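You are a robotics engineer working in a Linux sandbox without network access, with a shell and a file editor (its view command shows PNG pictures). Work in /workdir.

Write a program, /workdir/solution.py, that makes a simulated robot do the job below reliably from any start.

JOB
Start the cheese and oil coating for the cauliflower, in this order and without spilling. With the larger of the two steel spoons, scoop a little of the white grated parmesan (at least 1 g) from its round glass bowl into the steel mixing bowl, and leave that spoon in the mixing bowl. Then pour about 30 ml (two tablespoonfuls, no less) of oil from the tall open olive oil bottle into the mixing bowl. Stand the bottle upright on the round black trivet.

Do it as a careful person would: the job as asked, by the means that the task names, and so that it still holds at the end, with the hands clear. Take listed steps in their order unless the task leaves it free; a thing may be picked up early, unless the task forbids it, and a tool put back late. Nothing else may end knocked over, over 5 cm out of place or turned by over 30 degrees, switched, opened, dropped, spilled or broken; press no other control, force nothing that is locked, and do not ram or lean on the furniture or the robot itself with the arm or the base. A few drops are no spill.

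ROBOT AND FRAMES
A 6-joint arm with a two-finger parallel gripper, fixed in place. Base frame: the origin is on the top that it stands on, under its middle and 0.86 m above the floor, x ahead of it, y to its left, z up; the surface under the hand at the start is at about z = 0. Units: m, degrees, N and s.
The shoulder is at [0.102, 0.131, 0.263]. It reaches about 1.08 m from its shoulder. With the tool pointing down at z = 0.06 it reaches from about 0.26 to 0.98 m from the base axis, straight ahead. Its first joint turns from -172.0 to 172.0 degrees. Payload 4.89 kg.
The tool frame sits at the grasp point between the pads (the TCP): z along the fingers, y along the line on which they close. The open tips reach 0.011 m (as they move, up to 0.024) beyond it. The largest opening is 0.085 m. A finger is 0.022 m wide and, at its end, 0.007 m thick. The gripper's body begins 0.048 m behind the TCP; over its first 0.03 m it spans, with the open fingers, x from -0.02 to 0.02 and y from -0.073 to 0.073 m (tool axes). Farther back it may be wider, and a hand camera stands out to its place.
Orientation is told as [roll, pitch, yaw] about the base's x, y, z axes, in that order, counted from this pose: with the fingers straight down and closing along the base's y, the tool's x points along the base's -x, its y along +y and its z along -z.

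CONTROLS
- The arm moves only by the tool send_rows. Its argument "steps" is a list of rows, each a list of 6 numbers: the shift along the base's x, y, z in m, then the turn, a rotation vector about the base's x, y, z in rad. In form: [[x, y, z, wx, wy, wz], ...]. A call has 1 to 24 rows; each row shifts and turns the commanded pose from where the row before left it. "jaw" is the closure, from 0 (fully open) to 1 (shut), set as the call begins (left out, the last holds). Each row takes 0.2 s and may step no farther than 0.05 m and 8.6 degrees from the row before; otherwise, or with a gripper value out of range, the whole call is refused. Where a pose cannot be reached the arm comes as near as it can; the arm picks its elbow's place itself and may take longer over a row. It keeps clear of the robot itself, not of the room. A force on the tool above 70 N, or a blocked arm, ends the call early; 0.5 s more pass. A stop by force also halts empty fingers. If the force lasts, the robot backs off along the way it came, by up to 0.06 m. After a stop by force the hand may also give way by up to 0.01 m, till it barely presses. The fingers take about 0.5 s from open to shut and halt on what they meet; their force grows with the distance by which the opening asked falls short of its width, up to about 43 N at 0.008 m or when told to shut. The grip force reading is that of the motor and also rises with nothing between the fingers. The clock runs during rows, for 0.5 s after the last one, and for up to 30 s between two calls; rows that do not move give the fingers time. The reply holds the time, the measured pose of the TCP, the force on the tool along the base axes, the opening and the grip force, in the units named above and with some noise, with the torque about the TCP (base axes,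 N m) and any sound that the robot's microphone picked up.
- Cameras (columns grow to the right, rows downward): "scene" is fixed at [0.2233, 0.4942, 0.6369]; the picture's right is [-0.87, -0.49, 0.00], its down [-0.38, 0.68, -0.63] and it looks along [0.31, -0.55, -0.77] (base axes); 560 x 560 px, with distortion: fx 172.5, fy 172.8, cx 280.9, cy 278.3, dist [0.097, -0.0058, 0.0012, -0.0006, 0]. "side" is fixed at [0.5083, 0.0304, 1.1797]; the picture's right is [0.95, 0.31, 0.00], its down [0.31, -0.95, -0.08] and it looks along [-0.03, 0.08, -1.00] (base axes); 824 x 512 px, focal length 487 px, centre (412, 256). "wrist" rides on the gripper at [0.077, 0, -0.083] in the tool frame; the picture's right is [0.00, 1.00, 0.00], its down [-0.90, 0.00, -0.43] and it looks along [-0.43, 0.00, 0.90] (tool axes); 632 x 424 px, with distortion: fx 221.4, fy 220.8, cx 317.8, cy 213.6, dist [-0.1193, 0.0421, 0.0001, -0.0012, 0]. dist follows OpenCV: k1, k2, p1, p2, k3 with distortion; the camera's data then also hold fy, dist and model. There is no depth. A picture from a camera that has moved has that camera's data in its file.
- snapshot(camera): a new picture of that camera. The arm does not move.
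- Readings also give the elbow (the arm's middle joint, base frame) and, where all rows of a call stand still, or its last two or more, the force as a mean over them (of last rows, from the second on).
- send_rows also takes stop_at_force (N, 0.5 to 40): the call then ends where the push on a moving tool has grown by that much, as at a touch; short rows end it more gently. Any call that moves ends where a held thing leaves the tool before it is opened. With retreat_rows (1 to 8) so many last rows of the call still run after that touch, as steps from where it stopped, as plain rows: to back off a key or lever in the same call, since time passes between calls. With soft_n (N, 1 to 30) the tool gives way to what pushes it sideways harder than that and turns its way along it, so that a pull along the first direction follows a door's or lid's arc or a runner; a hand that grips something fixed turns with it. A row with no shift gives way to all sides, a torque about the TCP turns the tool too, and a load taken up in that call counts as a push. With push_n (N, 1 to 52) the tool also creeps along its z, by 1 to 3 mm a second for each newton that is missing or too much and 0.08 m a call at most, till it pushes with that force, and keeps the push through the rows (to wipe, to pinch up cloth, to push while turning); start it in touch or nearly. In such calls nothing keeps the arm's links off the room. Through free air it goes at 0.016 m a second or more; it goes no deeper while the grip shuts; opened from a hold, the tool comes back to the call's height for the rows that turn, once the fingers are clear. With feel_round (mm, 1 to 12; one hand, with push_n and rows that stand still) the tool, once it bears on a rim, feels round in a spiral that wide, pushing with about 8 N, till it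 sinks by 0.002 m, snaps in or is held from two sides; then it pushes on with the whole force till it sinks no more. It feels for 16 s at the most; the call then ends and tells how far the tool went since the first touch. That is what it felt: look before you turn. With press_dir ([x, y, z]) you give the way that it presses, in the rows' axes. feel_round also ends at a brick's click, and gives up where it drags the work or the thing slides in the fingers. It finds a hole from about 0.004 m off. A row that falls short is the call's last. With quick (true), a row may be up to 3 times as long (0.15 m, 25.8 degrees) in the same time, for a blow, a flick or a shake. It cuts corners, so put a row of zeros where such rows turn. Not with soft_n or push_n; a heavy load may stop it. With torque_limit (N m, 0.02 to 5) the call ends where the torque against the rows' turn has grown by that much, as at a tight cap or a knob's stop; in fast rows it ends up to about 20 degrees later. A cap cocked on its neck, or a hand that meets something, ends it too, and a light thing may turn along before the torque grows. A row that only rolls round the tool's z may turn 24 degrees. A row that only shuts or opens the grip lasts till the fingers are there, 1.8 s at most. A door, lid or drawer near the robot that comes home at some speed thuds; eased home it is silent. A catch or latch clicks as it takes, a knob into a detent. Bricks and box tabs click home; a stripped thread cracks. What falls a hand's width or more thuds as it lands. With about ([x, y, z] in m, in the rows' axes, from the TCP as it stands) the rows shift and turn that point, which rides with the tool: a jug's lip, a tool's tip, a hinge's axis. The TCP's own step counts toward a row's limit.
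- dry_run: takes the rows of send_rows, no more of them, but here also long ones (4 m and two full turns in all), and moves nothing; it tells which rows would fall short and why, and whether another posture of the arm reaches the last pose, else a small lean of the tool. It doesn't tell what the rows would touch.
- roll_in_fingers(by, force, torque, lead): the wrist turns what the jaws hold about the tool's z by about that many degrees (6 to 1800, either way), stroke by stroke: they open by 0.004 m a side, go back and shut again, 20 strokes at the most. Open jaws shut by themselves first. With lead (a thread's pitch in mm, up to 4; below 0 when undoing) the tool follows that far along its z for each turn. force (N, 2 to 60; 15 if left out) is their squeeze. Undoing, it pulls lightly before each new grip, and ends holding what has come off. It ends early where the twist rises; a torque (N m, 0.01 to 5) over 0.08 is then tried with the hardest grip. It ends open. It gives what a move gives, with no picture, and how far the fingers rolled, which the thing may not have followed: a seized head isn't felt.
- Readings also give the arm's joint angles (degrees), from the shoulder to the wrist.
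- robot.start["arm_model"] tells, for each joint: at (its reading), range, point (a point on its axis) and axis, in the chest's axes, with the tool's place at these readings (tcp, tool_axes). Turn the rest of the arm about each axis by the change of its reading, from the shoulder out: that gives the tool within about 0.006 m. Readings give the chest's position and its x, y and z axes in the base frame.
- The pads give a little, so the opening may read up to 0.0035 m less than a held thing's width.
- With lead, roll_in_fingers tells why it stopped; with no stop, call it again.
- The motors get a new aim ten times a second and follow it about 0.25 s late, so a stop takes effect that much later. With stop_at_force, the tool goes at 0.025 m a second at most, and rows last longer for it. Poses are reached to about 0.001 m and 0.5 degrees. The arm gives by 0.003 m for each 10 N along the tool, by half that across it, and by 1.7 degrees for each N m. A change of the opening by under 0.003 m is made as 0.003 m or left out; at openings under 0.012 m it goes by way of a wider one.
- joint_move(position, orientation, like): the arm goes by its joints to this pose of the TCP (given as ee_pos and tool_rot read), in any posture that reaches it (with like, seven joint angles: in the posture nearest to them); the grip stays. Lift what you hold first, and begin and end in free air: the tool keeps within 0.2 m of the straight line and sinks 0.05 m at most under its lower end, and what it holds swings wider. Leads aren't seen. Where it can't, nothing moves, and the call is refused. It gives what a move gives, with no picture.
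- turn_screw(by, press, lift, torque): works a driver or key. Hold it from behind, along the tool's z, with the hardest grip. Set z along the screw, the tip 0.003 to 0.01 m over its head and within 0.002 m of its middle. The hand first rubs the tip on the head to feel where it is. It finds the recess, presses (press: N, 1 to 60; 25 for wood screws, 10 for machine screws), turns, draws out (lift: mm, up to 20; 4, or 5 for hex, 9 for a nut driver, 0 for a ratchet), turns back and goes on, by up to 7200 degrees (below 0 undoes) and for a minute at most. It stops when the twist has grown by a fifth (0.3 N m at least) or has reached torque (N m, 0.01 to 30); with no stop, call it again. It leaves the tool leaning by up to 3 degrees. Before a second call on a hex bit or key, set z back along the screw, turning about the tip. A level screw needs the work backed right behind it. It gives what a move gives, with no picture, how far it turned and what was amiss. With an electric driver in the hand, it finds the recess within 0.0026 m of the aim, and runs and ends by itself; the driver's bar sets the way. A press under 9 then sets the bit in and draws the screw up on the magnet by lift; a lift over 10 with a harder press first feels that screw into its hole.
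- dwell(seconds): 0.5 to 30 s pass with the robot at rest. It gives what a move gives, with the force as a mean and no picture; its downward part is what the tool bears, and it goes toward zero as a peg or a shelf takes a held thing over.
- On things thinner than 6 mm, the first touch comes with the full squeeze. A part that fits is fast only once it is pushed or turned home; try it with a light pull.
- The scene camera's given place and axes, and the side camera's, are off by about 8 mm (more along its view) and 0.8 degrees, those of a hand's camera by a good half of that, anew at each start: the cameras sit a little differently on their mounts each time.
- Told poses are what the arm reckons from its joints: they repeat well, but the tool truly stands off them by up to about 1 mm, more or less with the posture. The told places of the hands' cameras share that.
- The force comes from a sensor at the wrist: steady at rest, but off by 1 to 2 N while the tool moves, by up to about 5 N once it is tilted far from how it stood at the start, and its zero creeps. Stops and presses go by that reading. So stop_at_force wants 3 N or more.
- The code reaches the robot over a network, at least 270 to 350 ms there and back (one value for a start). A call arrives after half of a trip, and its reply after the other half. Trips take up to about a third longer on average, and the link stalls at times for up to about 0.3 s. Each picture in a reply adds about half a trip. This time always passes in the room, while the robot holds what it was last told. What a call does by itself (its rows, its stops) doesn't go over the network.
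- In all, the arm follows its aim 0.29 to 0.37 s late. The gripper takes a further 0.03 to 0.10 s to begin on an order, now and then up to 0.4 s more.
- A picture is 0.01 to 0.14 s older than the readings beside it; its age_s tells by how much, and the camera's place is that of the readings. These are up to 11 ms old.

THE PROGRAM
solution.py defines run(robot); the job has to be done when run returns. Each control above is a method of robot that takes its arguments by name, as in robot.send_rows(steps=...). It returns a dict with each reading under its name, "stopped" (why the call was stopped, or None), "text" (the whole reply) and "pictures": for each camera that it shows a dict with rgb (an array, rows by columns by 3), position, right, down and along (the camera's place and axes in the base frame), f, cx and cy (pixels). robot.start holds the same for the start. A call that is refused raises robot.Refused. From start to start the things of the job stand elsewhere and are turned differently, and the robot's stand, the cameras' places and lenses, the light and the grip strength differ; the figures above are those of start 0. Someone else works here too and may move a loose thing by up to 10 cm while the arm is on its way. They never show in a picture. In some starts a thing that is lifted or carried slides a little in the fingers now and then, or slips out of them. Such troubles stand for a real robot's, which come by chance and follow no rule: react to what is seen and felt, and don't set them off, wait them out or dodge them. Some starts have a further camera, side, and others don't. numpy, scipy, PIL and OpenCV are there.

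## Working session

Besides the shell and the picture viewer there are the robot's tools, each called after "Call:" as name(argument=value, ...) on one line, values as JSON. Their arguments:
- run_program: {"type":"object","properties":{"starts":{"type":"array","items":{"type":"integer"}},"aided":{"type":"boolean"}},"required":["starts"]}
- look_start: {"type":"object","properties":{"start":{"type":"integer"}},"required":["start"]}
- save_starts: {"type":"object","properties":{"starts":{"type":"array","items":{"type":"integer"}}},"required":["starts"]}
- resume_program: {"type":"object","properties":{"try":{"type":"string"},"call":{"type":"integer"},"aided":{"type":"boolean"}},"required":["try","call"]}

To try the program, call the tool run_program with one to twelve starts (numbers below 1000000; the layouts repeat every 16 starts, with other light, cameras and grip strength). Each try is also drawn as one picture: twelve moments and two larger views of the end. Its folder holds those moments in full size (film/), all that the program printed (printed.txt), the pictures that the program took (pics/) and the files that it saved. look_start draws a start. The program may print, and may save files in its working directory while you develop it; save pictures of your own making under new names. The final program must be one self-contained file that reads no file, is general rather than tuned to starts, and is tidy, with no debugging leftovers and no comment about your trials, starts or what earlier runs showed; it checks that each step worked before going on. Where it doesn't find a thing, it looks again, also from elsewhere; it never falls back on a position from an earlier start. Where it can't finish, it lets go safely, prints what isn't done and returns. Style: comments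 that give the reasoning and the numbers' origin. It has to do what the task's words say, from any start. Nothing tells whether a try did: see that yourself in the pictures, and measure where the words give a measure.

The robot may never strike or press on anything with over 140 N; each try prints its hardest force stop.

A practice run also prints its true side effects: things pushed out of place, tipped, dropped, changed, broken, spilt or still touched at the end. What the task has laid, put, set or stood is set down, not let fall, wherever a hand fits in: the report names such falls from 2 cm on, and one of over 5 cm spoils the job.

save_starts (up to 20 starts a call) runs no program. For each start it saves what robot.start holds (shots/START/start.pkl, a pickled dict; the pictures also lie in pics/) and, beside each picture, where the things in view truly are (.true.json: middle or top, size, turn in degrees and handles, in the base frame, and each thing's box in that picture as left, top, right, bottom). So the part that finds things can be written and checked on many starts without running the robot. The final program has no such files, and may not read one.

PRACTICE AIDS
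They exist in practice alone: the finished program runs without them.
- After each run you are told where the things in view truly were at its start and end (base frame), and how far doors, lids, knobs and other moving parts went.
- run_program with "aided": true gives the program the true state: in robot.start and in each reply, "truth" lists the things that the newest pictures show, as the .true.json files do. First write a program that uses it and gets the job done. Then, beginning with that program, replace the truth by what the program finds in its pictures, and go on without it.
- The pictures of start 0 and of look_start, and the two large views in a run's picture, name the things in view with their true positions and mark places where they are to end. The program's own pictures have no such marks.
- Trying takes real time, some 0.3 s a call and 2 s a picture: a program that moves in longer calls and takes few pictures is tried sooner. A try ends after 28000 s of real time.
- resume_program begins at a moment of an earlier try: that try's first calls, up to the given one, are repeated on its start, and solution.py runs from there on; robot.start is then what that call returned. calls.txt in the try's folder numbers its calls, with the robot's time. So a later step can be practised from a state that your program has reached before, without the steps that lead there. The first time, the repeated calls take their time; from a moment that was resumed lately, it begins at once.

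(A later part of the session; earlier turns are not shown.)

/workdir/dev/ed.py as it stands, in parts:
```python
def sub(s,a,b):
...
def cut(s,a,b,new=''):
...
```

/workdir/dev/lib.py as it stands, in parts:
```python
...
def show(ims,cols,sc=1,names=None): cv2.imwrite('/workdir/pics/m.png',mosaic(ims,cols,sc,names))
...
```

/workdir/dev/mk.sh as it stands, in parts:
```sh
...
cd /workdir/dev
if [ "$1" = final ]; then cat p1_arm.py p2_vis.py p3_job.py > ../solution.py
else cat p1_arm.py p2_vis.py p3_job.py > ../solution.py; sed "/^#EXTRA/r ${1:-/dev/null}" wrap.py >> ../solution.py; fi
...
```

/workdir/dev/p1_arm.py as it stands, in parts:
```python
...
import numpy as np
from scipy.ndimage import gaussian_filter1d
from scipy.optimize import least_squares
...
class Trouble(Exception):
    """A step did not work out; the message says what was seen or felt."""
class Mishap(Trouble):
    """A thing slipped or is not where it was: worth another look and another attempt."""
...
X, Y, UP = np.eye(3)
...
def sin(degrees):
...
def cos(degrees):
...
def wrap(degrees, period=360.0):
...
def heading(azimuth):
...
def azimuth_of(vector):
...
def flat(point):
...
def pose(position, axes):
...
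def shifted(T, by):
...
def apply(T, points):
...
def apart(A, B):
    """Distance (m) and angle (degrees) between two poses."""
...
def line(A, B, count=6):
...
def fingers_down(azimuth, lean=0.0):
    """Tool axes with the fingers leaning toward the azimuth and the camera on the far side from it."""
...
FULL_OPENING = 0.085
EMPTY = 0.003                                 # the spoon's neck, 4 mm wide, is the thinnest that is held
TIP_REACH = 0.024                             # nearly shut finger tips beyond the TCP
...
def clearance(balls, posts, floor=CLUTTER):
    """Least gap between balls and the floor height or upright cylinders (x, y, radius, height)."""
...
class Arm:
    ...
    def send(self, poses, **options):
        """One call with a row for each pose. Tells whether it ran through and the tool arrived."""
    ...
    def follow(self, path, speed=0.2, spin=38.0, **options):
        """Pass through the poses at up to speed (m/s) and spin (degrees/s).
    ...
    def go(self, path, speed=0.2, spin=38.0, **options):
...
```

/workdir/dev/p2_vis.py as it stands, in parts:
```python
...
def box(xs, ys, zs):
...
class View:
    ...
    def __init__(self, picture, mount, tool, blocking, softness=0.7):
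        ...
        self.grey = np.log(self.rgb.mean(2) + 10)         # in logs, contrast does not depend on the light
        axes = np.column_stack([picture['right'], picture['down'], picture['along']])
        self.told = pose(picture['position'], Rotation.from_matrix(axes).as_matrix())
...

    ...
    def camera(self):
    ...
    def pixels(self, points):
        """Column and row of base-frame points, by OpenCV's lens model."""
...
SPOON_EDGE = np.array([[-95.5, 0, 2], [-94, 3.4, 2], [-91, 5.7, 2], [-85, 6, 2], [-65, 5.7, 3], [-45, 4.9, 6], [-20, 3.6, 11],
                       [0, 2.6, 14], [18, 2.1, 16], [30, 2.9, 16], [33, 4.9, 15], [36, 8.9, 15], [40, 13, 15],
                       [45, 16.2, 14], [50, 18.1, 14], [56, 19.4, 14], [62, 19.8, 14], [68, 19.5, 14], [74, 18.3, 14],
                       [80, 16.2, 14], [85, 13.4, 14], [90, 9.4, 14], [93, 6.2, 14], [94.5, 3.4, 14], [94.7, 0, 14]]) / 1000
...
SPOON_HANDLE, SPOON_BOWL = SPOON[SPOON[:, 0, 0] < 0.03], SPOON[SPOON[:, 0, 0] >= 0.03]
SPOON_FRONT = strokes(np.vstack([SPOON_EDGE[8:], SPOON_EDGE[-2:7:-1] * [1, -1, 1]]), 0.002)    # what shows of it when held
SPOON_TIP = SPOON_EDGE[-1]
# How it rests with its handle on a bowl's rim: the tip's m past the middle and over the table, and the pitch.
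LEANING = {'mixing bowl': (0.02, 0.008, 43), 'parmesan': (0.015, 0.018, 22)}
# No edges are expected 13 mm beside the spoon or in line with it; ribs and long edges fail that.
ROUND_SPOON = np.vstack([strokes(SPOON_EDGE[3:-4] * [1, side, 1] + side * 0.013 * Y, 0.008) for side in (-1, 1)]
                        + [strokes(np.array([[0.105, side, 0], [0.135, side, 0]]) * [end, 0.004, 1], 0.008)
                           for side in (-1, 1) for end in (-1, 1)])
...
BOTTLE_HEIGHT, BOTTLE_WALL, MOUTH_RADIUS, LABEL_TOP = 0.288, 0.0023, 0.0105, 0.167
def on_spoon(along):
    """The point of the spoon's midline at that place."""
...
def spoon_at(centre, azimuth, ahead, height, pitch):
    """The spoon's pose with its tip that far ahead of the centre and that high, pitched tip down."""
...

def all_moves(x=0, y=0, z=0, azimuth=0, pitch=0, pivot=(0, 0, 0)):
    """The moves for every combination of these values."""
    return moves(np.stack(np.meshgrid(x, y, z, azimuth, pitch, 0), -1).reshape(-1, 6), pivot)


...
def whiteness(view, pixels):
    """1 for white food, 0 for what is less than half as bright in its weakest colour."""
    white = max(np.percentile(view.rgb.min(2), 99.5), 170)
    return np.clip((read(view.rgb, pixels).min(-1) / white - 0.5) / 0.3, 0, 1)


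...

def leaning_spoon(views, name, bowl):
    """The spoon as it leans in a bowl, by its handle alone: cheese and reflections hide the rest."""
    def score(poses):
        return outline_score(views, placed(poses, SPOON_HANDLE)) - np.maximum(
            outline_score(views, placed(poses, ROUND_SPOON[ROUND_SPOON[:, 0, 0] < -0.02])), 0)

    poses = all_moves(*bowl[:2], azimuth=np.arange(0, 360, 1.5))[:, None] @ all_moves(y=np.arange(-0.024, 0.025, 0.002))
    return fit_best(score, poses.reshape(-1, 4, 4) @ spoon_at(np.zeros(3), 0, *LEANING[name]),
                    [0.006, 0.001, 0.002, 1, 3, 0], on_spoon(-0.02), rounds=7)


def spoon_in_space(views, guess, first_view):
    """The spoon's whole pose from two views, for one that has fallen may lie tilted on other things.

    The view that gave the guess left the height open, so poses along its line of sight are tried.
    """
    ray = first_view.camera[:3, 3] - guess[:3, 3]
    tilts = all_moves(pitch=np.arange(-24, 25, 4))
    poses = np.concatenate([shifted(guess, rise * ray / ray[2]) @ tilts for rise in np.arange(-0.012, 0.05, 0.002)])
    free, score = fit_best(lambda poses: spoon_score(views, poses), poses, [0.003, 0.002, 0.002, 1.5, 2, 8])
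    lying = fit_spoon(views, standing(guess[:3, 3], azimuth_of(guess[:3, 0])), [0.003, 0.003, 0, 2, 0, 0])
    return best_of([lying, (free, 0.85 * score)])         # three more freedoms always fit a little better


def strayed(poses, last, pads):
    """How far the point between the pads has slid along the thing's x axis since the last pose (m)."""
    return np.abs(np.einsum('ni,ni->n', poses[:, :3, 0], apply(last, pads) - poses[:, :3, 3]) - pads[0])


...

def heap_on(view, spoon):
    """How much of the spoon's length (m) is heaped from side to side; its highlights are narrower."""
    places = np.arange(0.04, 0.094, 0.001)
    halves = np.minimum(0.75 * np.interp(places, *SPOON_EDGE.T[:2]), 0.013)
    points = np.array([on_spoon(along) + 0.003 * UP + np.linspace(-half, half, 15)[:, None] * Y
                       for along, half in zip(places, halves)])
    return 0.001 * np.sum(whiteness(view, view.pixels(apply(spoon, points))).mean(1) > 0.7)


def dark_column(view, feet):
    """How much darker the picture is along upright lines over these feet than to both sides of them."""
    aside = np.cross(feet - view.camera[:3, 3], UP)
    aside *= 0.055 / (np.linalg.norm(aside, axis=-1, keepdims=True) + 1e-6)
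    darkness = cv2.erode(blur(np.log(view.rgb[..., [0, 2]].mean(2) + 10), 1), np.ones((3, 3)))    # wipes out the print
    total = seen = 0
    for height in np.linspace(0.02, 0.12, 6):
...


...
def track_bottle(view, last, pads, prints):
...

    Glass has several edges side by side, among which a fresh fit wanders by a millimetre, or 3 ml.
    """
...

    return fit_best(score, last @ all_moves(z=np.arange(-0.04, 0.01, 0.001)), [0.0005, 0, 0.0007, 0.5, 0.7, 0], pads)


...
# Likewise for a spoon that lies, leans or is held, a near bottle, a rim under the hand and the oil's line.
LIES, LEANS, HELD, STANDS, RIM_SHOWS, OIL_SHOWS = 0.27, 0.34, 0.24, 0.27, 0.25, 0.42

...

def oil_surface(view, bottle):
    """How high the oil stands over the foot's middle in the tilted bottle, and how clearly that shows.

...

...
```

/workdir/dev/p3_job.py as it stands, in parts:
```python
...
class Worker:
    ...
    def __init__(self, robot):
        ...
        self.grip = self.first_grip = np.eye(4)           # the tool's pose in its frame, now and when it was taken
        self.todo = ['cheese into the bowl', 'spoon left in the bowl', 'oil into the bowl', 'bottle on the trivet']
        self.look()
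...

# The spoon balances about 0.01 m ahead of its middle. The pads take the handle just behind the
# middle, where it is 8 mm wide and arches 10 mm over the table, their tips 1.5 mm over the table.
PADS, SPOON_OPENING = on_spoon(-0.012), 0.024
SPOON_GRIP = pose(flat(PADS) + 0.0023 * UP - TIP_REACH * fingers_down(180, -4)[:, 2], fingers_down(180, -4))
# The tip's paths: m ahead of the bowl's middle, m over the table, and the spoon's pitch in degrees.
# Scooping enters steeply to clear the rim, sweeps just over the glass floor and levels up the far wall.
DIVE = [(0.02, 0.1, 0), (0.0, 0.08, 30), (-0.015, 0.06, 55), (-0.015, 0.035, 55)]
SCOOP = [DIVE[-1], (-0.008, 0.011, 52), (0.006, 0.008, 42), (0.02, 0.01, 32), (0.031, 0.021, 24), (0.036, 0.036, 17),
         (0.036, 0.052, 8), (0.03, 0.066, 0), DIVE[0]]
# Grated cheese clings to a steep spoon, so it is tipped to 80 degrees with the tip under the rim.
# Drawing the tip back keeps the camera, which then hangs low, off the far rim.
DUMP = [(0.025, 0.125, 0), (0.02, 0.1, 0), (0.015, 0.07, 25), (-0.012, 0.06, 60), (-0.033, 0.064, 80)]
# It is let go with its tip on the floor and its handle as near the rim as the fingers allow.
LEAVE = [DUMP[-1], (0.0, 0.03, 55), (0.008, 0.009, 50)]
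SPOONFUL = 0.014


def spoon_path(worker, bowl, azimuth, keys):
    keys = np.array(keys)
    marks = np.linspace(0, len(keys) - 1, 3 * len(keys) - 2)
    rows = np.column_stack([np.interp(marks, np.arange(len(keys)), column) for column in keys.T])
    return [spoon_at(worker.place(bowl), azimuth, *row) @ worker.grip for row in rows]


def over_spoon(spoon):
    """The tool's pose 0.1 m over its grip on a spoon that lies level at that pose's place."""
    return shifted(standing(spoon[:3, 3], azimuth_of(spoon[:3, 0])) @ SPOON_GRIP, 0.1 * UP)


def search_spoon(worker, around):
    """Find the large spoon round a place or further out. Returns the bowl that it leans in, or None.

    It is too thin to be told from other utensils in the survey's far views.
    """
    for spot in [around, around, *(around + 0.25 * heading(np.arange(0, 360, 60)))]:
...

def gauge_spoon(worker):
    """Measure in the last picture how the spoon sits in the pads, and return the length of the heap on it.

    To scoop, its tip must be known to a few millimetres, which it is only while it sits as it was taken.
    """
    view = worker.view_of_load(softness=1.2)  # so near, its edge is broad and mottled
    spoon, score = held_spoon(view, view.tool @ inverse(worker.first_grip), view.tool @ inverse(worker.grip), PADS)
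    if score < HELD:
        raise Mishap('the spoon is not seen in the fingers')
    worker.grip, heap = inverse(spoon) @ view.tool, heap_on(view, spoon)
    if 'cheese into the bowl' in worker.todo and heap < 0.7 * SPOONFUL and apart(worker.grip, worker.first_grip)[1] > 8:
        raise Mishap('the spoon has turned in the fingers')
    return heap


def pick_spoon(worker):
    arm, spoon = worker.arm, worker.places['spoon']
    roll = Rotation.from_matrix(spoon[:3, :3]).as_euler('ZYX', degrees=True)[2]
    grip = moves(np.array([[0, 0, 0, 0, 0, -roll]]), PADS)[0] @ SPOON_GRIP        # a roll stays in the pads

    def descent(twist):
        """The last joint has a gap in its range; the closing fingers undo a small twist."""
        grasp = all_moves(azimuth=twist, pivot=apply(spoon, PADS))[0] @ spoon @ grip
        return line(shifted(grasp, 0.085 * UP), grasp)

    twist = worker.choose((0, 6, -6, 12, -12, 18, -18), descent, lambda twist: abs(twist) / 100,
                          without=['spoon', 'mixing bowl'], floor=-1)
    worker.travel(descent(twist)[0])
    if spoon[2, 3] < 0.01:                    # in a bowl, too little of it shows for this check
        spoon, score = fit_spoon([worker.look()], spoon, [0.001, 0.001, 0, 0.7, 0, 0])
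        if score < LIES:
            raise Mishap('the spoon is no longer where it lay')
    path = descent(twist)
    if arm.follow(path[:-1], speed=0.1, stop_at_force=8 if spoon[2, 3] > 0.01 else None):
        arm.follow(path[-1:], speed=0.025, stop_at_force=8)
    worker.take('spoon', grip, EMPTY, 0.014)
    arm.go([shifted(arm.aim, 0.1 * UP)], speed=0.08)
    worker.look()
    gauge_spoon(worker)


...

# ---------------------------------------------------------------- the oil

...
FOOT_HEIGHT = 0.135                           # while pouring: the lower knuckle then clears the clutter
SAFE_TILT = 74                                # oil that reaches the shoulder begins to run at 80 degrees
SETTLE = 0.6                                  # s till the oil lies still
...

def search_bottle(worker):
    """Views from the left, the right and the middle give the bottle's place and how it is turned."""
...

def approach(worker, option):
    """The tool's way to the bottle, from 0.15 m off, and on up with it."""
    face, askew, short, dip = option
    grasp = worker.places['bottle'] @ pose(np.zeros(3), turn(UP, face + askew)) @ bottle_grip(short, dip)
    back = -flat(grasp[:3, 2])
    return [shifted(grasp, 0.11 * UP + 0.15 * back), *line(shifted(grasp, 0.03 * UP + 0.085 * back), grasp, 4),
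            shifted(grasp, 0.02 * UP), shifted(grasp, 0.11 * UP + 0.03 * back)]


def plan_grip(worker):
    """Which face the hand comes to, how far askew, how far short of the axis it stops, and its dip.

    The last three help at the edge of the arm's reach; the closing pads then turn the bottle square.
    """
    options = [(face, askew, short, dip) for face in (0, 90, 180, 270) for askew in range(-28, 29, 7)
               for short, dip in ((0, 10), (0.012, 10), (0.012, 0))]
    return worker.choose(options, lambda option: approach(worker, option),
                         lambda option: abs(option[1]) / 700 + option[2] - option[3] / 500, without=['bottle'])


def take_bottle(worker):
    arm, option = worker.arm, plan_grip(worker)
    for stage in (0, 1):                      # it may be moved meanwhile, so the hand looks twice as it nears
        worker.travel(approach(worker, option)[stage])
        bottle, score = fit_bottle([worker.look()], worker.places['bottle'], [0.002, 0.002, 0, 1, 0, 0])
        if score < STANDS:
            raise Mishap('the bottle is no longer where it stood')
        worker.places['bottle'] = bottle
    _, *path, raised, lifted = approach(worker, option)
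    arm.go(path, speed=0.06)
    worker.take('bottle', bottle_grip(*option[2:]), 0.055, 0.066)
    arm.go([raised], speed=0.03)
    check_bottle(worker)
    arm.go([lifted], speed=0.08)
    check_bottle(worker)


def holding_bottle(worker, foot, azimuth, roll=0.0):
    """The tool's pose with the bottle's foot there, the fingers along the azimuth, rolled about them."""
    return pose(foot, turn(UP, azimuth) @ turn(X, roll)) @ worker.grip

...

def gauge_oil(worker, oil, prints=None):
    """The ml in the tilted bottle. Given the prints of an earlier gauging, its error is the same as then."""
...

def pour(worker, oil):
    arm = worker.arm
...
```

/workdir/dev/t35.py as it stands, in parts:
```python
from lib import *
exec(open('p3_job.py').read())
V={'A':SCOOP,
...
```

```bash
cd /workdir/dev; cp p2_vis.py p2_vis_v4.py; cp p3_job.py p3_job_v3.py; cat ed.py; cat > /tmp/e.py <<'E'
from ed import *
s=open('p2_vis.py').read()
s=cut(s,'def leaning_spoon(views','def strayed(','''def leaning_spoon(views, name, bowl):
    """The spoon as it leans in a bowl, mainly by its handle: cheese and reflections may hide the rest."""
    def score(poses):
        handle, rest, around = (outline_score(views, placed(poses, part))
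                                for part in (SPOON_HANDLE, SPOON_BOWL, ROUND_SPOON[ROUND_SPOON[:, 0, 0] < -0.02]))
        return handle + 0.4 * rest - np.maximum(around, 0)

    poses = all_moves(*bowl[:2], azimuth=np.arange(0, 360, 1.5))[:, None] @ all_moves(y=np.arange(-0.024, 0.025, 0.002))
    return fit_best(score, poses.reshape(-1, 4, 4) @ spoon_at(np.zeros(3), 0, *LEANING[name]),
                    [0.006, 0.001, 0.002, 1, 3, 0], on_spoon(-0.02), rounds=7)


def spoon_in_space(views, guess, first_view):
    """The spoon's whole pose from two views, for one that has fallen may lie tilted on other things.

    The view that gave the guess left the height open, so poses along its line of sight are tried.
    """
    ray = first_view.camera[:3, 3] - guess[:3, 3]
    tilts = all_moves(pitch=np.arange(-24, 25, 4))
    poses = np.concatenate([shifted(guess, rise * ray / ray[2]) @ tilts for rise in np.arange(-0.012, 0.05, 0.002)])
    free, score = fit_best(lambda poses: spoon_score(views, poses), poses, [0.003, 0.002, 0.002, 1.5, 2, 8])
    lying = [fit_spoon(views, standing(guess[:3, 3], azimuth_of(guess[:3, 0])) @ rolled, [0.003, 0.003, 0, 2, 0, 0])
             for rolled in all_moves(roll=(0, -ROCKED, ROCKED), pivot=0.009 * UP)]
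    return best_of([*lying, (free, 0.85 * score)])        # three more freedoms always fit a little better


''')
s=sub(s,'''def all_moves(x=0, y=0, z=0, azimuth=0, pitch=0, pivot=(0, 0, 0)):''','''def all_moves(x=0, y=0, z=0, azimuth=0, pitch=0, roll=0, pivot=(0, 0, 0)):''')
s=sub(s,'np.meshgrid(x, y, z, azimuth, pitch, 0)','np.meshgrid(x, y, z, azimuth, pitch, roll)')
s=sub(s,'''SPOON_TIP = SPOON_EDGE[-1]
''','''SPOON_TIP = SPOON_EDGE[-1]
ROCKED = 15                                   # degrees: it also comes to rest rolled this far to either side
''')
s=cut(s,'def heap_on(view','def dark_column(','''def heap_on(view, spoon):
    """How much of the spoon's length (m) is heaped from side to side; its highlights are narrower.

    Cheese gathers at the tip. It is twice as bright as the bare steel behind it, and nearly white.
    """
    places = np.arange(0.04, 0.094, 0.001)
    halves = np.minimum(0.75 * np.interp(places, *SPOON_EDGE.T[:2]), 0.013)
    points = np.array([on_spoon(along) + 0.003 * UP + np.linspace(-half, half, 15)[:, None] * Y
                       for along, half in zip(places, halves)])
    bright = read(view.rgb, view.pixels(apply(spoon, points))).min(-1)
    least = max(1.5 * np.percentile(bright[places < 0.06], 30), 0.52 * view.white)
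    return 0.001 * np.sum((bright > least).mean(1) > 0.75)


''')
s=sub(s,'''    white = max(np.percentile(view.rgb.min(2), 99.5), 170)
    return np.clip((read(view.rgb, pixels).min(-1) / white - 0.5) / 0.3, 0, 1)''','''    return np.clip((read(view.rgb, pixels).min(-1) / view.white - 0.5) / 0.3, 0, 1)''')
s=sub(s,'''        axes = np.column_stack([picture['right']''','''        self.white = max(np.percentile(self.rgb.min(2), 99.5), 170)
        axes = np.column_stack([picture['right']''')
s=sub(s,'''    return fit_best(score, last @ all_moves(z=np.arange(-0.04, 0.01, 0.001)), [0.0005, 0, 0.0007, 0.5, 0.7, 0], pads)''','''    slides = all_moves(x=np.arange(-3, 4) / 1000, z=np.arange(-30, 5) / 1000, pitch=(-3, -1.5, 0, 1.5, 3), pivot=pads)
    return fit_best(score, last @ slides, [0.0005, 0, 0.0005, 0.5, 0.7, 0], pads)''')
s=sub(s,'0.27, 0.34, 0.24, 0.27, 0.25, 0.42','0.22, 0.34, 0.24, 0.27, 0.25, 0.3')
s=sub(s,'wanders by a millimetre, or 3 ml.','wanders by a millimetre, or some ml.')
s=s[:s.index('def oil_surface(')]+'''def oil_surface(view, bottle, last=None):
    """How high the oil stands over the foot's middle in the tilted bottle, and how clearly that shows.

    At 70 degrees or more it draws a line on the near wall above the labels, dark below and light above.
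    Its line on the far wall looks alike, so both must fit. No portion lowers it by 9 mm from the last.
    """
    up, heights = bottle[2, :3], np.arange(LABEL_TOP + 0.004, 0.2, 0.001)
    step = 0.00002
    surfaces = heights.mean() * up[2] + np.arange(-0.024, 0.012, step)

    def rise(side, heights, pixel):
        """Nearly 1 where the brightness doubles within a pixel up one wall; pixel is its size there."""
        across = (surfaces[:, None] - up[2] * heights) / up[1]
        deep = side * bottle_hollow(heights, across)
        wall = np.stack(np.broadcast_arrays(deep, across - deep * up[0] / up[1], heights), -1)
        slope = gaussian_filter1d(read(view.grey, view.pixels(apply(bottle, wall))), pixel / step, axis=0, order=1)
        return np.tanh(5 * slope * pixel / step) * (np.abs(deep) > 0.015)

    near = rise(-1, heights, 0.00024).mean(1)
    far = maximum_filter1d(np.abs(rise(1, heights - 0.01, 0.0005)).mean(1), round(0.002 / step))    # refraction shifts it
    likely = True if last is None else np.abs(surfaces - last + 0.0035) < 0.0055
    roughly = surfaces[np.argmax(likely * (near + 0.6 * far))]
    best = np.argmax(near * (np.abs(surfaces - roughly) < 0.001))
    return surfaces[best], near[best]


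class Oil:
    """What the bottle holds and how it runs out, reckoned from its inner shape in small cells."""

    # The glass takes more room than its contours tell: a millimetre of the upright level is 2.5 ml, not 3.
    CELL, HOLDS = 0.0005, 0.84
    # The head is the ml that stand over the level at which the flow begins. Over a round lip the
    # stream grows with its square; RATE (1 / ml s) is the weir formula's for this mouth and surface.
    RATE = 0.0025

    def __init__(self):
        self.heights, self.across = np.meshgrid(np.arange(0.008, BOTTLE_HEIGHT, self.CELL), np.arange(-0.03, 0.03, self.CELL))
        self.cells = 2e6 * self.HOLDS * bottle_hollow(self.heights, self.across) * self.CELL ** 2
        self.poured = 0.0
        self.clinging = 45.0                  # ml that surface tension holds over the lip: a film of 4 mm

    def volume(self, up, surface):
        """The ml under a surface; up is given in the bottle's axes."""
        return np.sum(self.cells * np.clip((surface - self.heights * up[2] - self.across * up[1]) / self.CELL + 0.5, 0, 1))

    def tilt_for(self, volume):
        """The tilt at which that volume reaches up to the lip."""
        tilts = np.arange(70, 100)
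        kept = np.array([self.volume((0, -sin(tilt), cos(tilt)), BOTTLE_HEIGHT * cos(tilt) - MOUTH_RADIUS * sin(tilt))
                         for tilt in tilts])
        return np.interp(-volume, -kept, tilts)

    def head_for(self, portion, seconds):
        """The head of which that portion runs out in that time."""
        return portion / 2 + np.sqrt(portion ** 2 / 4 + portion / (self.RATE * seconds))

    def mend(self, measured, expected, seconds):
        """Put a measured portion in place of the expected one, and mend most of the error in the head."""
        self.poured += measured - expected
        lacking = self.head_for(expected, seconds) - self.head_for(max(measured, 0), seconds)
        self.clinging = np.clip(self.clinging + 0.7 * lacking, 0, 120)
'''
open('p2_vis.py','w').write(s)
s=open('p1_arm.py').read()
s=sub(s,'import gaussian_filter1d','import gaussian_filter1d, maximum_filter1d')
open('p1_arm.py','w').write(s)

s=open('p3_job.py').read()
s=sub(s,'''        self.todo = [''','''        self.cheese, self.furrows = 0.0, []               # g in the mixing bowl, and the strokes' directions
        self.todo = [''')
s=cut(s,"# The spoon balances about","def over_spoon(",'''# The spoon balances about 0.01 m ahead of its middle. The pads take the handle just behind the
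# middle, where it is 8 mm wide and arches 10 mm over the table, their tips 1.5 mm over the table.
# The other two holds only serve to fetch it from where a dish is in the fingers' way.
HOLDS, SPOON_OPENING = (-0.012, -0.04, 0.012), 0.024
SPOON_GRIP = pose(HOLDS[0] * X + 0.0023 * UP - TIP_REACH * fingers_down(180, -4)[:, 2], fingers_down(180, -4))
FINGER_TIPS = box((-0.011, 0.011), np.array([-1, 1]) * (SPOON_OPENING / 2 + 0.007), (TIP_REACH,))
# The tip's paths: m ahead of the bowl's middle, m over the table, and the spoon's pitch in degrees.
# Scooping enters steeply to clear the rim, sweeps just over the glass floor and levels up the far wall.
DIVE = [(0.02, 0.1, 0), (0.0, 0.08, 30), (-0.015, 0.06, 55), (-0.015, 0.035, 55)]
SCOOP = [DIVE[-1], (-0.012, 0.01, 55), (-0.002, 0.005, 45), (0.012, 0.005, 37), (0.024, 0.0075, 32), (0.032, 0.014, 27),
         (0.037, 0.024, 22), (0.041, 0.037, 13), (0.04, 0.056, 0), (0.03, 0.07, -8), DIVE[0]]
# Grated cheese clings to a steep spoon, so it is tipped to 80 degrees with the tip under the rim.
# Drawing the tip back keeps the camera, which then hangs low, off the far rim.
DUMP = [(0.025, 0.125, 0), (0.02, 0.1, 0), (0.015, 0.07, 25), (-0.012, 0.06, 60), (-0.033, 0.064, 80)]
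# It is let go with its tip on the floor and its handle as near the rim as the fingers allow.
LEAVE = [DUMP[-1], (0.0, 0.03, 55), (0.008, 0.009, 50)]
ENOUGH, WORTH_CARRYING = 1.5, 0.5             # g: the 1 g asked for with a margin for the estimate, and a third of it


def grams_in(heap):
    """A heap widens with the spoon as it grows. One of 20 mm is 40 shreds, 5 mm thick at 0.5 g per ml."""
    return 1.3 * (heap / 0.02) ** 2


def spoon_path(worker, bowl, keys, azimuth, veer=0):
    """The tool's poses for the spoon along the azimuth, while its tip runs across the bowl veered from that."""
    keys = np.array(keys)
    marks = np.linspace(0, len(keys) - 1, 3 * len(keys) - 2)
    rows = np.column_stack([np.interp(marks, np.arange(len(keys)), column) for column in keys.T])
    return [spoon_at(worker.place(bowl) + ahead * heading(azimuth + veer), azimuth, 0, height, pitch) @ worker.grip
            for ahead, height, pitch in rows]


''')
s=cut(s,"def gauge_spoon(worker):","# ---------------------------------------------------------------- the oil",'''def gauge_spoon(worker):
    """Measure in the last picture how the spoon sits in the pads, and return the grams on it."""
    view = worker.view_of_load(softness=1.2)  # so near, its edge is broad and mottled
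    spoon, score = held_spoon(view, view.tool @ inverse(worker.first_grip), view.tool @ inverse(worker.grip),
                              on_spoon(worker.first_grip[0, 3]))
    if score < HELD:
        raise Mishap('the spoon is not seen in the fingers')
    worker.grip = inverse(spoon) @ view.tool
    return grams_in(heap_on(view, spoon))


def check_hold(worker):
    """To scoop, the tip must be known to a few millimetres and the fingers must clear the glass."""
    distance, angle = apart(worker.grip, SPOON_GRIP)
    if worker.cheese < ENOUGH and (distance > 0.018 or angle > 14):
        raise Mishap('the spoon sits badly in the fingers')


def grasp_spoon(worker, along):
    """Go down to the handle at that place and take it. Tells whether the fingers got there."""
    arm, spoon, pads = worker.arm, worker.places['spoon'], on_spoon(along)
    grip = shifted(SPOON_GRIP, (along - HOLDS[0]) * X)
    # A handle that is rolled by 14 degrees against the pads flips on edge; up to that they lay it flat.
    roll = Rotation.from_matrix(spoon[:3, :3]).as_euler('ZYX', degrees=True)[2]
    askew = all_moves(roll=-0.4 * roll, pivot=pads)[0]

    def descent(twist):
        """The last joint has a gap in its range; the closing fingers undo a small twist."""
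        grasp = all_moves(azimuth=twist, pivot=apply(spoon, pads))[0] @ spoon @ askew @ grip
        grasp = shifted(grasp, max(0.0015 - apply(grasp, FINGER_TIPS)[:, 2].min(), 0) * UP)
        return line(shifted(grasp, 0.085 * UP), grasp)

    twist = worker.choose((0, 6, -6, 12, -12, 18, -18), descent, lambda twist: abs(twist) / 100,
                          without=['spoon', 'mixing bowl'], floor=-1)
    worker.travel(descent(twist)[0])
    if spoon[2, 3] < 0.01:                    # in a bowl, too little of it shows for this check
        spoon, score = fit_spoon([worker.look()], spoon, [0.001, 0.001, 0, 0.7, 0, 0])
        if score < 0.8 * LIES:
            raise Mishap('the spoon is no longer where it lay')
    path = descent(twist)
    arm.follow(path, speed=0.025, stop_at_force=5)
    if arm.tool[2, 3] > path[-1][2, 3] + 0.004:
        arm.go(path[:1], speed=0.08)
        return False
    worker.take('spoon', shifted(grip, (arm.tool - spoon @ askew @ grip)[2, 3] * UP), EMPTY, 0.014)
    return True


def pick_spoon(worker):
    if not any(grasp_spoon(worker, along) for along in HOLDS):
        raise Mishap('the fingers do not get down to the spoon')
    worker.arm.go([shifted(worker.arm.aim, 0.1 * UP)], speed=0.08)
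    worker.look()
    gauge_spoon(worker)
    check_hold(worker)


def lay_spoon(worker):
    """Lay the spoon where it first lay. The pads swing down round its tip, which levels one that hangs."""
    home = standing(worker.homes['spoon'][:3, 3], azimuth_of(worker.homes['spoon'][:3, 0]))
    reach = SPOON_TIP[0] - HOLDS[0]
    path = [shifted(home @ SPOON_GRIP, reach * ((1 - cos(angle)) * home[:3, 0] + sin(angle) * UP) + 0.002 * UP)
            for angle in range(90, -1, -10)]
    worker.travel(shifted(path[0], 0.04 * UP))
    worker.arm.go(path[:1], speed=0.08)
    worker.arm.holding = False
    worker.arm.follow(path, stop_at_force=10)
    worker.grip = SPOON_GRIP
    worker.let_go(SPOON_OPENING)


def bring_over(worker, bowl, keys, veers, cost):
    """Carry the spoon to the start of a path in a bowl. Returns its azimuth and veer, and the grams on the spoon."""
    def plan():
        return worker.choose(list(product(range(0, 360, 10), veers)), lambda way: spoon_path(worker, bowl, keys, *way),
                             lambda way: cost(*way), without=[bowl], floor=-1)

    for _ in range(3):
        worker.locate(bowl, spoon_path(worker, bowl, keys, *plan())[0])
        gauge_spoon(worker)
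        if bowl == 'parmesan':
            worker.mind_cauliflower([worker.view])
        way = plan()
        worker.travel(spoon_path(worker, bowl, keys, *way)[0])
        worker.look()
        grams = gauge_spoon(worker)
        if worker.still_there(bowl):
            return way, grams
    raise Trouble(f'the {bowl} does not show under the spoon')


def scoop(worker):
    """Scoop till there is enough on the spoon to carry over."""
    def in_furrow(azimuth, veer):
        """The cheese does not run back, so a stroke must end 60 degrees beside the earlier ones."""
        return 1e-4 * abs(veer) + sum(0.04 * max(1 - abs(wrap(azimuth + veer - old)) / 60, 0) for old in worker.furrows)

    while len(worker.furrows) < ATTEMPTS:
        way, _ = bring_over(worker, 'parmesan', DIVE + SCOOP, (0, -35, 35) if worker.furrows else (0,), in_furrow)
        check_hold(worker)
        worker.arm.go(spoon_path(worker, 'parmesan', DIVE, *way), speed=0.1)
        worker.furrows.append(sum(way))
        worker.arm.go(spoon_path(worker, 'parmesan', SCOOP, *way), speed=0.045, spin=16)
        worker.look()
        if gauge_spoon(worker) >= WORTH_CARRYING:
            return
    raise Trouble('too little cheese stays on the spoon')


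def tip_out(worker):
    """Tip the spoon over in the mixing bowl and count what has come off. Returns the spoon's azimuth."""
    def in_the_way(azimuth, _):
        """The handle will stand out over the rim, so it should be 0.05 m clear of the work with the bottle."""
        spoon = spoon_at(worker.place('mixing bowl'), azimuth, *LEANING['mixing bowl'])
        return 0.5 * max(0.05 - clearance(later, spoon_posts(spoon), floor=-1), 0)

    arm, later = worker.arm, space_for_oil(worker)
    (azimuth, _), grams = bring_over(worker, 'mixing bowl', DUMP + LEAVE, (0,), in_the_way)
    path = spoon_path(worker, 'mixing bowl', DUMP, azimuth)
    arm.go(path[:7], speed=0.08, spin=25)
    worker.cheese += grams                    # it is under the rim now, and stays there if the spoon falls
    arm.go(path[7:], speed=0.08, spin=25)
    worker.look()
    if gauge_spoon(worker) > 0.1:
        arm.send([shifted(path[-1], by * UP) for by in (0.02, 0) * 4])
        worker.look()
        worker.cheese -= min(gauge_spoon(worker), grams)
    return azimuth


def leave_in_bowl(worker, azimuth):
    arm = worker.arm
    arm.go(spoon_path(worker, 'mixing bowl', LEAVE, azimuth), speed=0.04, spin=20)
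    worker.let_go(SPOON_OPENING)
    arm.go([shifted(arm.aim, 0.02 * UP - 0.06 * arm.aim[:3, 2])], speed=0.08)
    worker.locate('mixing bowl', arm.aim, DOWNWARD)
    spoon, score = leaning_spoon([worker.view], 'mixing bowl', worker.place('mixing bowl'))
    if score < LEANS:
        raise Mishap('the spoon is not seen in the mixing bowl')
    worker.places['spoon'] = spoon


def spoon_over(worker):
    """Go to and fro with the held spoon till enough cheese is in the mixing bowl, and leave it there."""
    while True:
        if worker.cheese < ENOUGH:
            scoop(worker)
        azimuth = tip_out(worker)
        if worker.cheese >= ENOUGH:
            return leave_in_bowl(worker, azimuth)
        worker.arm.go(spoon_path(worker, 'mixing bowl', DUMP, azimuth)[::-1], speed=0.1)


def add_cheese(worker):
    # Utensils are laid out where the work is, so the search begins amid bowl, trivet and bottle.
    arm, around = worker.arm, np.mean([worker.place(name) for name in ('mixing bowl', 'trivet', 'bottle')], 0)
    for _ in range(2 * ATTEMPTS):
        try:
            if worker.load:                   # it sits badly: lay it down, to take it anew
                lay_spoon(worker)
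            arm.grip(SPOON_OPENING)
            if 'spoon' in worker.places:
                around = worker.place('spoon')
                arm.go([shifted(arm.aim, max(0.16 - arm.aim[2, 3], 0.02) * UP)], speed=0.08)
            if search_spoon(worker, around) != 'mixing bowl' or worker.cheese < ENOUGH:
                pick_spoon(worker)
                spoon_over(worker)
            return worker.done('spoon left in the bowl')
        except Mishap as mishap:
            print('Trying again:', mishap)
            if worker.still_holds():
                arm.follow([shifted(arm.aim, max(0.16 - arm.aim[2, 3], 0) * UP)], speed=0.08)
        finally:
            if worker.cheese >= ENOUGH:
                worker.done('cheese into the bowl')
    raise Trouble('the spoon keeps getting away')


''')
# oil
s=cut(s,"SAFE_TILT = 74","def search_bottle(",'''SAFE_TILT = 77                                # oil that reaches the shoulder begins to run at 80 degrees
# The oil lies flat, and can be gauged, up to 7 degrees short of where it begins to run.
GAUGED_AT = np.array([-9.5, -8.5, -7.5])
WANTED, LEAST = 38.0, 34.5                    # ml: 30, and a margin for the gauge's error of about 3 ml


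''')
s=cut(s,"def approach(worker, option):","def holding_bottle(",'''def approach(worker, option):
    """The tool's way to the bottle from 0.15 m off, a pose that turns it to face the hand, and the way up."""
    face, askew, short, dip = option
    grasp, turned = (worker.places['bottle'] @ standing(np.zeros(3), face + by) @ bottle_grip(short, dip)
                     for by in (askew, 2 * askew))
    back = -flat(grasp[:3, 2])
    return [shifted(grasp, 0.11 * UP + 0.15 * back), *line(shifted(grasp, 0.03 * UP + 0.085 * back), grasp, 4), turned,
            shifted(grasp, 0.02 * UP), shifted(grasp, 0.11 * UP + 0.03 * back)]


def plan_grip(worker):
    """Which face the hand comes to, how far askew, how far short of the axis it stops, and its dip.

    The last three help at the edge of the arm's reach.
    """
    options = [(face, askew, short, dip) for face in (0, 90, 180, 270) for askew in range(-28, 29, 7)
               for short, dip in ((0, 10), (0.012, 10), (0.012, 0))]
    return worker.choose(options, lambda option: approach(worker, option),
                         lambda option: abs(option[1]) / 700 + option[2] - option[3] / 500, without=['bottle'])


def take_bottle(worker):
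    arm, option = worker.arm, plan_grip(worker)
    for stage in (0, 1):                      # it may be moved meanwhile, so the hand looks twice as it nears
        worker.travel(approach(worker, option)[stage])
        bottle, score = fit_bottle([worker.look()], worker.places['bottle'], [0.002, 0.002, 0, 1, 0, 0])
        if score < STANDS:
            raise Mishap('the bottle is no longer where it stood')
        worker.places['bottle'] = bottle
    _, *path, turned, raised, lifted = approach(worker, option)
    arm.go(path, speed=0.06)
    if option[1]:                             # friction would keep it askew in the pads, so it is turned where it stands
        arm.grip(0)
        arm.go([turned], spin=15)
        arm.grip(FULL_OPENING)
        arm.go(path[-1:], spin=15)
    worker.take('bottle', bottle_grip(*option[2:]), 0.055, 0.066)
    arm.go([raised], speed=0.03)
    check_bottle(worker)
    arm.go([lifted], speed=0.08)
    check_bottle(worker)


''')
s=cut(s,"def gauge_oil(worker","def pour(worker, oil):",'''class Gauge:
    """Reads the oil in the tilted bottle at one pose of the tool, so that all readings err alike."""

    def __init__(self, worker, oil, stand):
        self.worker, self.oil, self.stand = worker, oil, stand
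        self.prints = self.surface = None

    def read(self):
        """The ml in the bottle, or NaN if the oil's line does not show."""
        worker = self.worker
        worker.arm.go([self.stand], spin=10)
        worker.look()
        view = worker.view_of_load()
        if self.prints is None:
            self.prints = contour_prints(view, worker.held()[None])
        else:
            worker.grip = inverse(track_bottle(view, worker.held(), worker.grip[:3, 3], self.prints)[0]) @ view.tool
        surface, score = oil_surface(view, worker.held(), self.surface)
        if score < OIL_SHOWS:
            return np.nan
        self.surface = surface
        return self.oil.volume(worker.held()[2, :3], surface)


def middle_of(readings):
    """The median of the readings that came to something."""
    if np.isnan(readings).all():
        raise Mishap("the oil's surface does not show")
    return np.nanmedian(readings)


def pour_portion(worker, way, oil, volume, portion):
    """One call times the flow exactly. Returns its seconds: 0.1 for each ml, and 0.8 while tilting in and out."""
    still = round(portion / 2)
    seconds = 0.2 * still + 0.8
    top = oil.tilt_for(volume - oil.clinging - oil.head_for(portion, seconds))
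    short = [7.5, 5, 2.5, 0.8, 0] + [0] * still + [0.8, 2.5, 5, 8.5, 12, 14]
    oil.poured += portion                     # this stands if the gauging comes to nothing
    if not worker.arm.send(tilting(worker, way, top - np.array(short))):
        raise Trouble('the arm did not follow the pour')
    return seconds


def pour_portions(worker, way, oil):
    """Pour in shrinking portions, for each may come out a third off, and gauge after each at three tilts."""
    worker.arm.go(tilting(worker, way, np.linspace(0, SAFE_TILT, 10)), speed=0.15, spin=25)
    check_bottle(worker)
    onset = oil.tilt_for(middle_of([Gauge(worker, oil, worker.arm.aim).read()]) - oil.clinging)
    gauges = [Gauge(worker, oil, stand) for stand in tilting(worker, way, onset + GAUGED_AT)]
    first = np.array([gauge.read() for gauge in gauges])
    volume, gone = middle_of(first), 0.0
    for _ in range(ATTEMPTS):
        if oil.poured >= LEAST or not worker.still_there('mixing bowl'):
            return
        if abs(worker.grip[2, 3] - GRIP_HEIGHT) > SLIDE:
            raise Mishap('the bottle has slid in the fingers')
        portion = np.clip(0.75 * (WANTED - oil.poured), 4, 20)
        seconds = pour_portion(worker, way, oil, volume - gone, portion)
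        before, gone = gone, middle_of(first - [gauge.read() for gauge in gauges])
        oil.mend(gone - before, portion, seconds)


''')
open('p3_job.py','w').write(s)
E
cp /tmp/e.py /tmp/e_ctx6a.py; PYTHONPATH=. python3 /tmp/e.py && echo ok; grep -n "PADS\|SPOONFUL\|SETTLE\|tilt_for" p3_job.py
```

```text
def sub(s,a,b):
    assert s.count(a)==1,(s.count(a),a); return s.replace(a,b)
def cut(s,a,b,new=''):
    assert s.count(a)==1,(s.count(a),a)
    i=s.index(a); j=s.index(b,i) if b else len(s); return s[:i]+new+s[j:]
227:PADS, SPOON_OPENING = on_spoon(-0.012), 0.024
228:SPOON_GRIP = pose(flat(PADS) + 0.0023 * UP - TIP_REACH * fingers_down(180, -4)[:, 2], fingers_down(180, -4))
239:SPOONFUL = 0.014
289:    spoon, score = held_spoon(view, view.tool @ inverse(worker.first_grip), view.tool @ inverse(worker.grip), PADS)
293:    if 'cheese into the bowl' in worker.todo and heap < 0.7 * SPOONFUL and apart(worker.grip, worker.first_grip)[1] > 8:
301:    grip = moves(np.array([[0, 0, 0, 0, 0, -roll]]), PADS)[0] @ SPOON_GRIP        # a roll stays in the pads
305:        grasp = all_moves(azimuth=twist, pivot=apply(spoon, PADS))[0] @ spoon @ grip
326:    down, reach = worker.homes['spoon'] @ SPOON_GRIP, SPOON_TIP[0] - PADS[0]
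367:        if gauge_spoon(worker) >= SPOONFUL:
381:    if 'cheese into the bowl' in worker.todo and heap < 0.7 * SPOONFUL:
389:        if gauge_spoon(worker) < 0.3 * SPOONFUL:
436:SETTLE = 0.6                                  # s till the oil lies still
570:    worker.arm.rest(SETTLE)
588:    start = oil.tilt_for(gauge_oil(worker, oil), 0) - 5
597:        ramp = [blend(ready, tilting(worker, way, [oil.tilt_for(volume, oil.HEAD)])[0], share) for share in (0.15, 0.4, 0.7, 0.9, 1)]Traceback (most recent call last):
  File "/tmp/e.py", line 127, in <module>
    s=sub(s,'''        self.todo = [''','''        self.cheese, self.furrows = 0.0, []               # g in the mixing bowl, and the strokes' directions
            self.todo = [''')
  File "/workdir/dev/ed.py", line 2, in sub
    assert s.count(a)==1,(s.count(a),a); return s.replace(a,b)
           ^^^^^^^^^^^^^
AssertionError: (2, '        self.todo = [')
```

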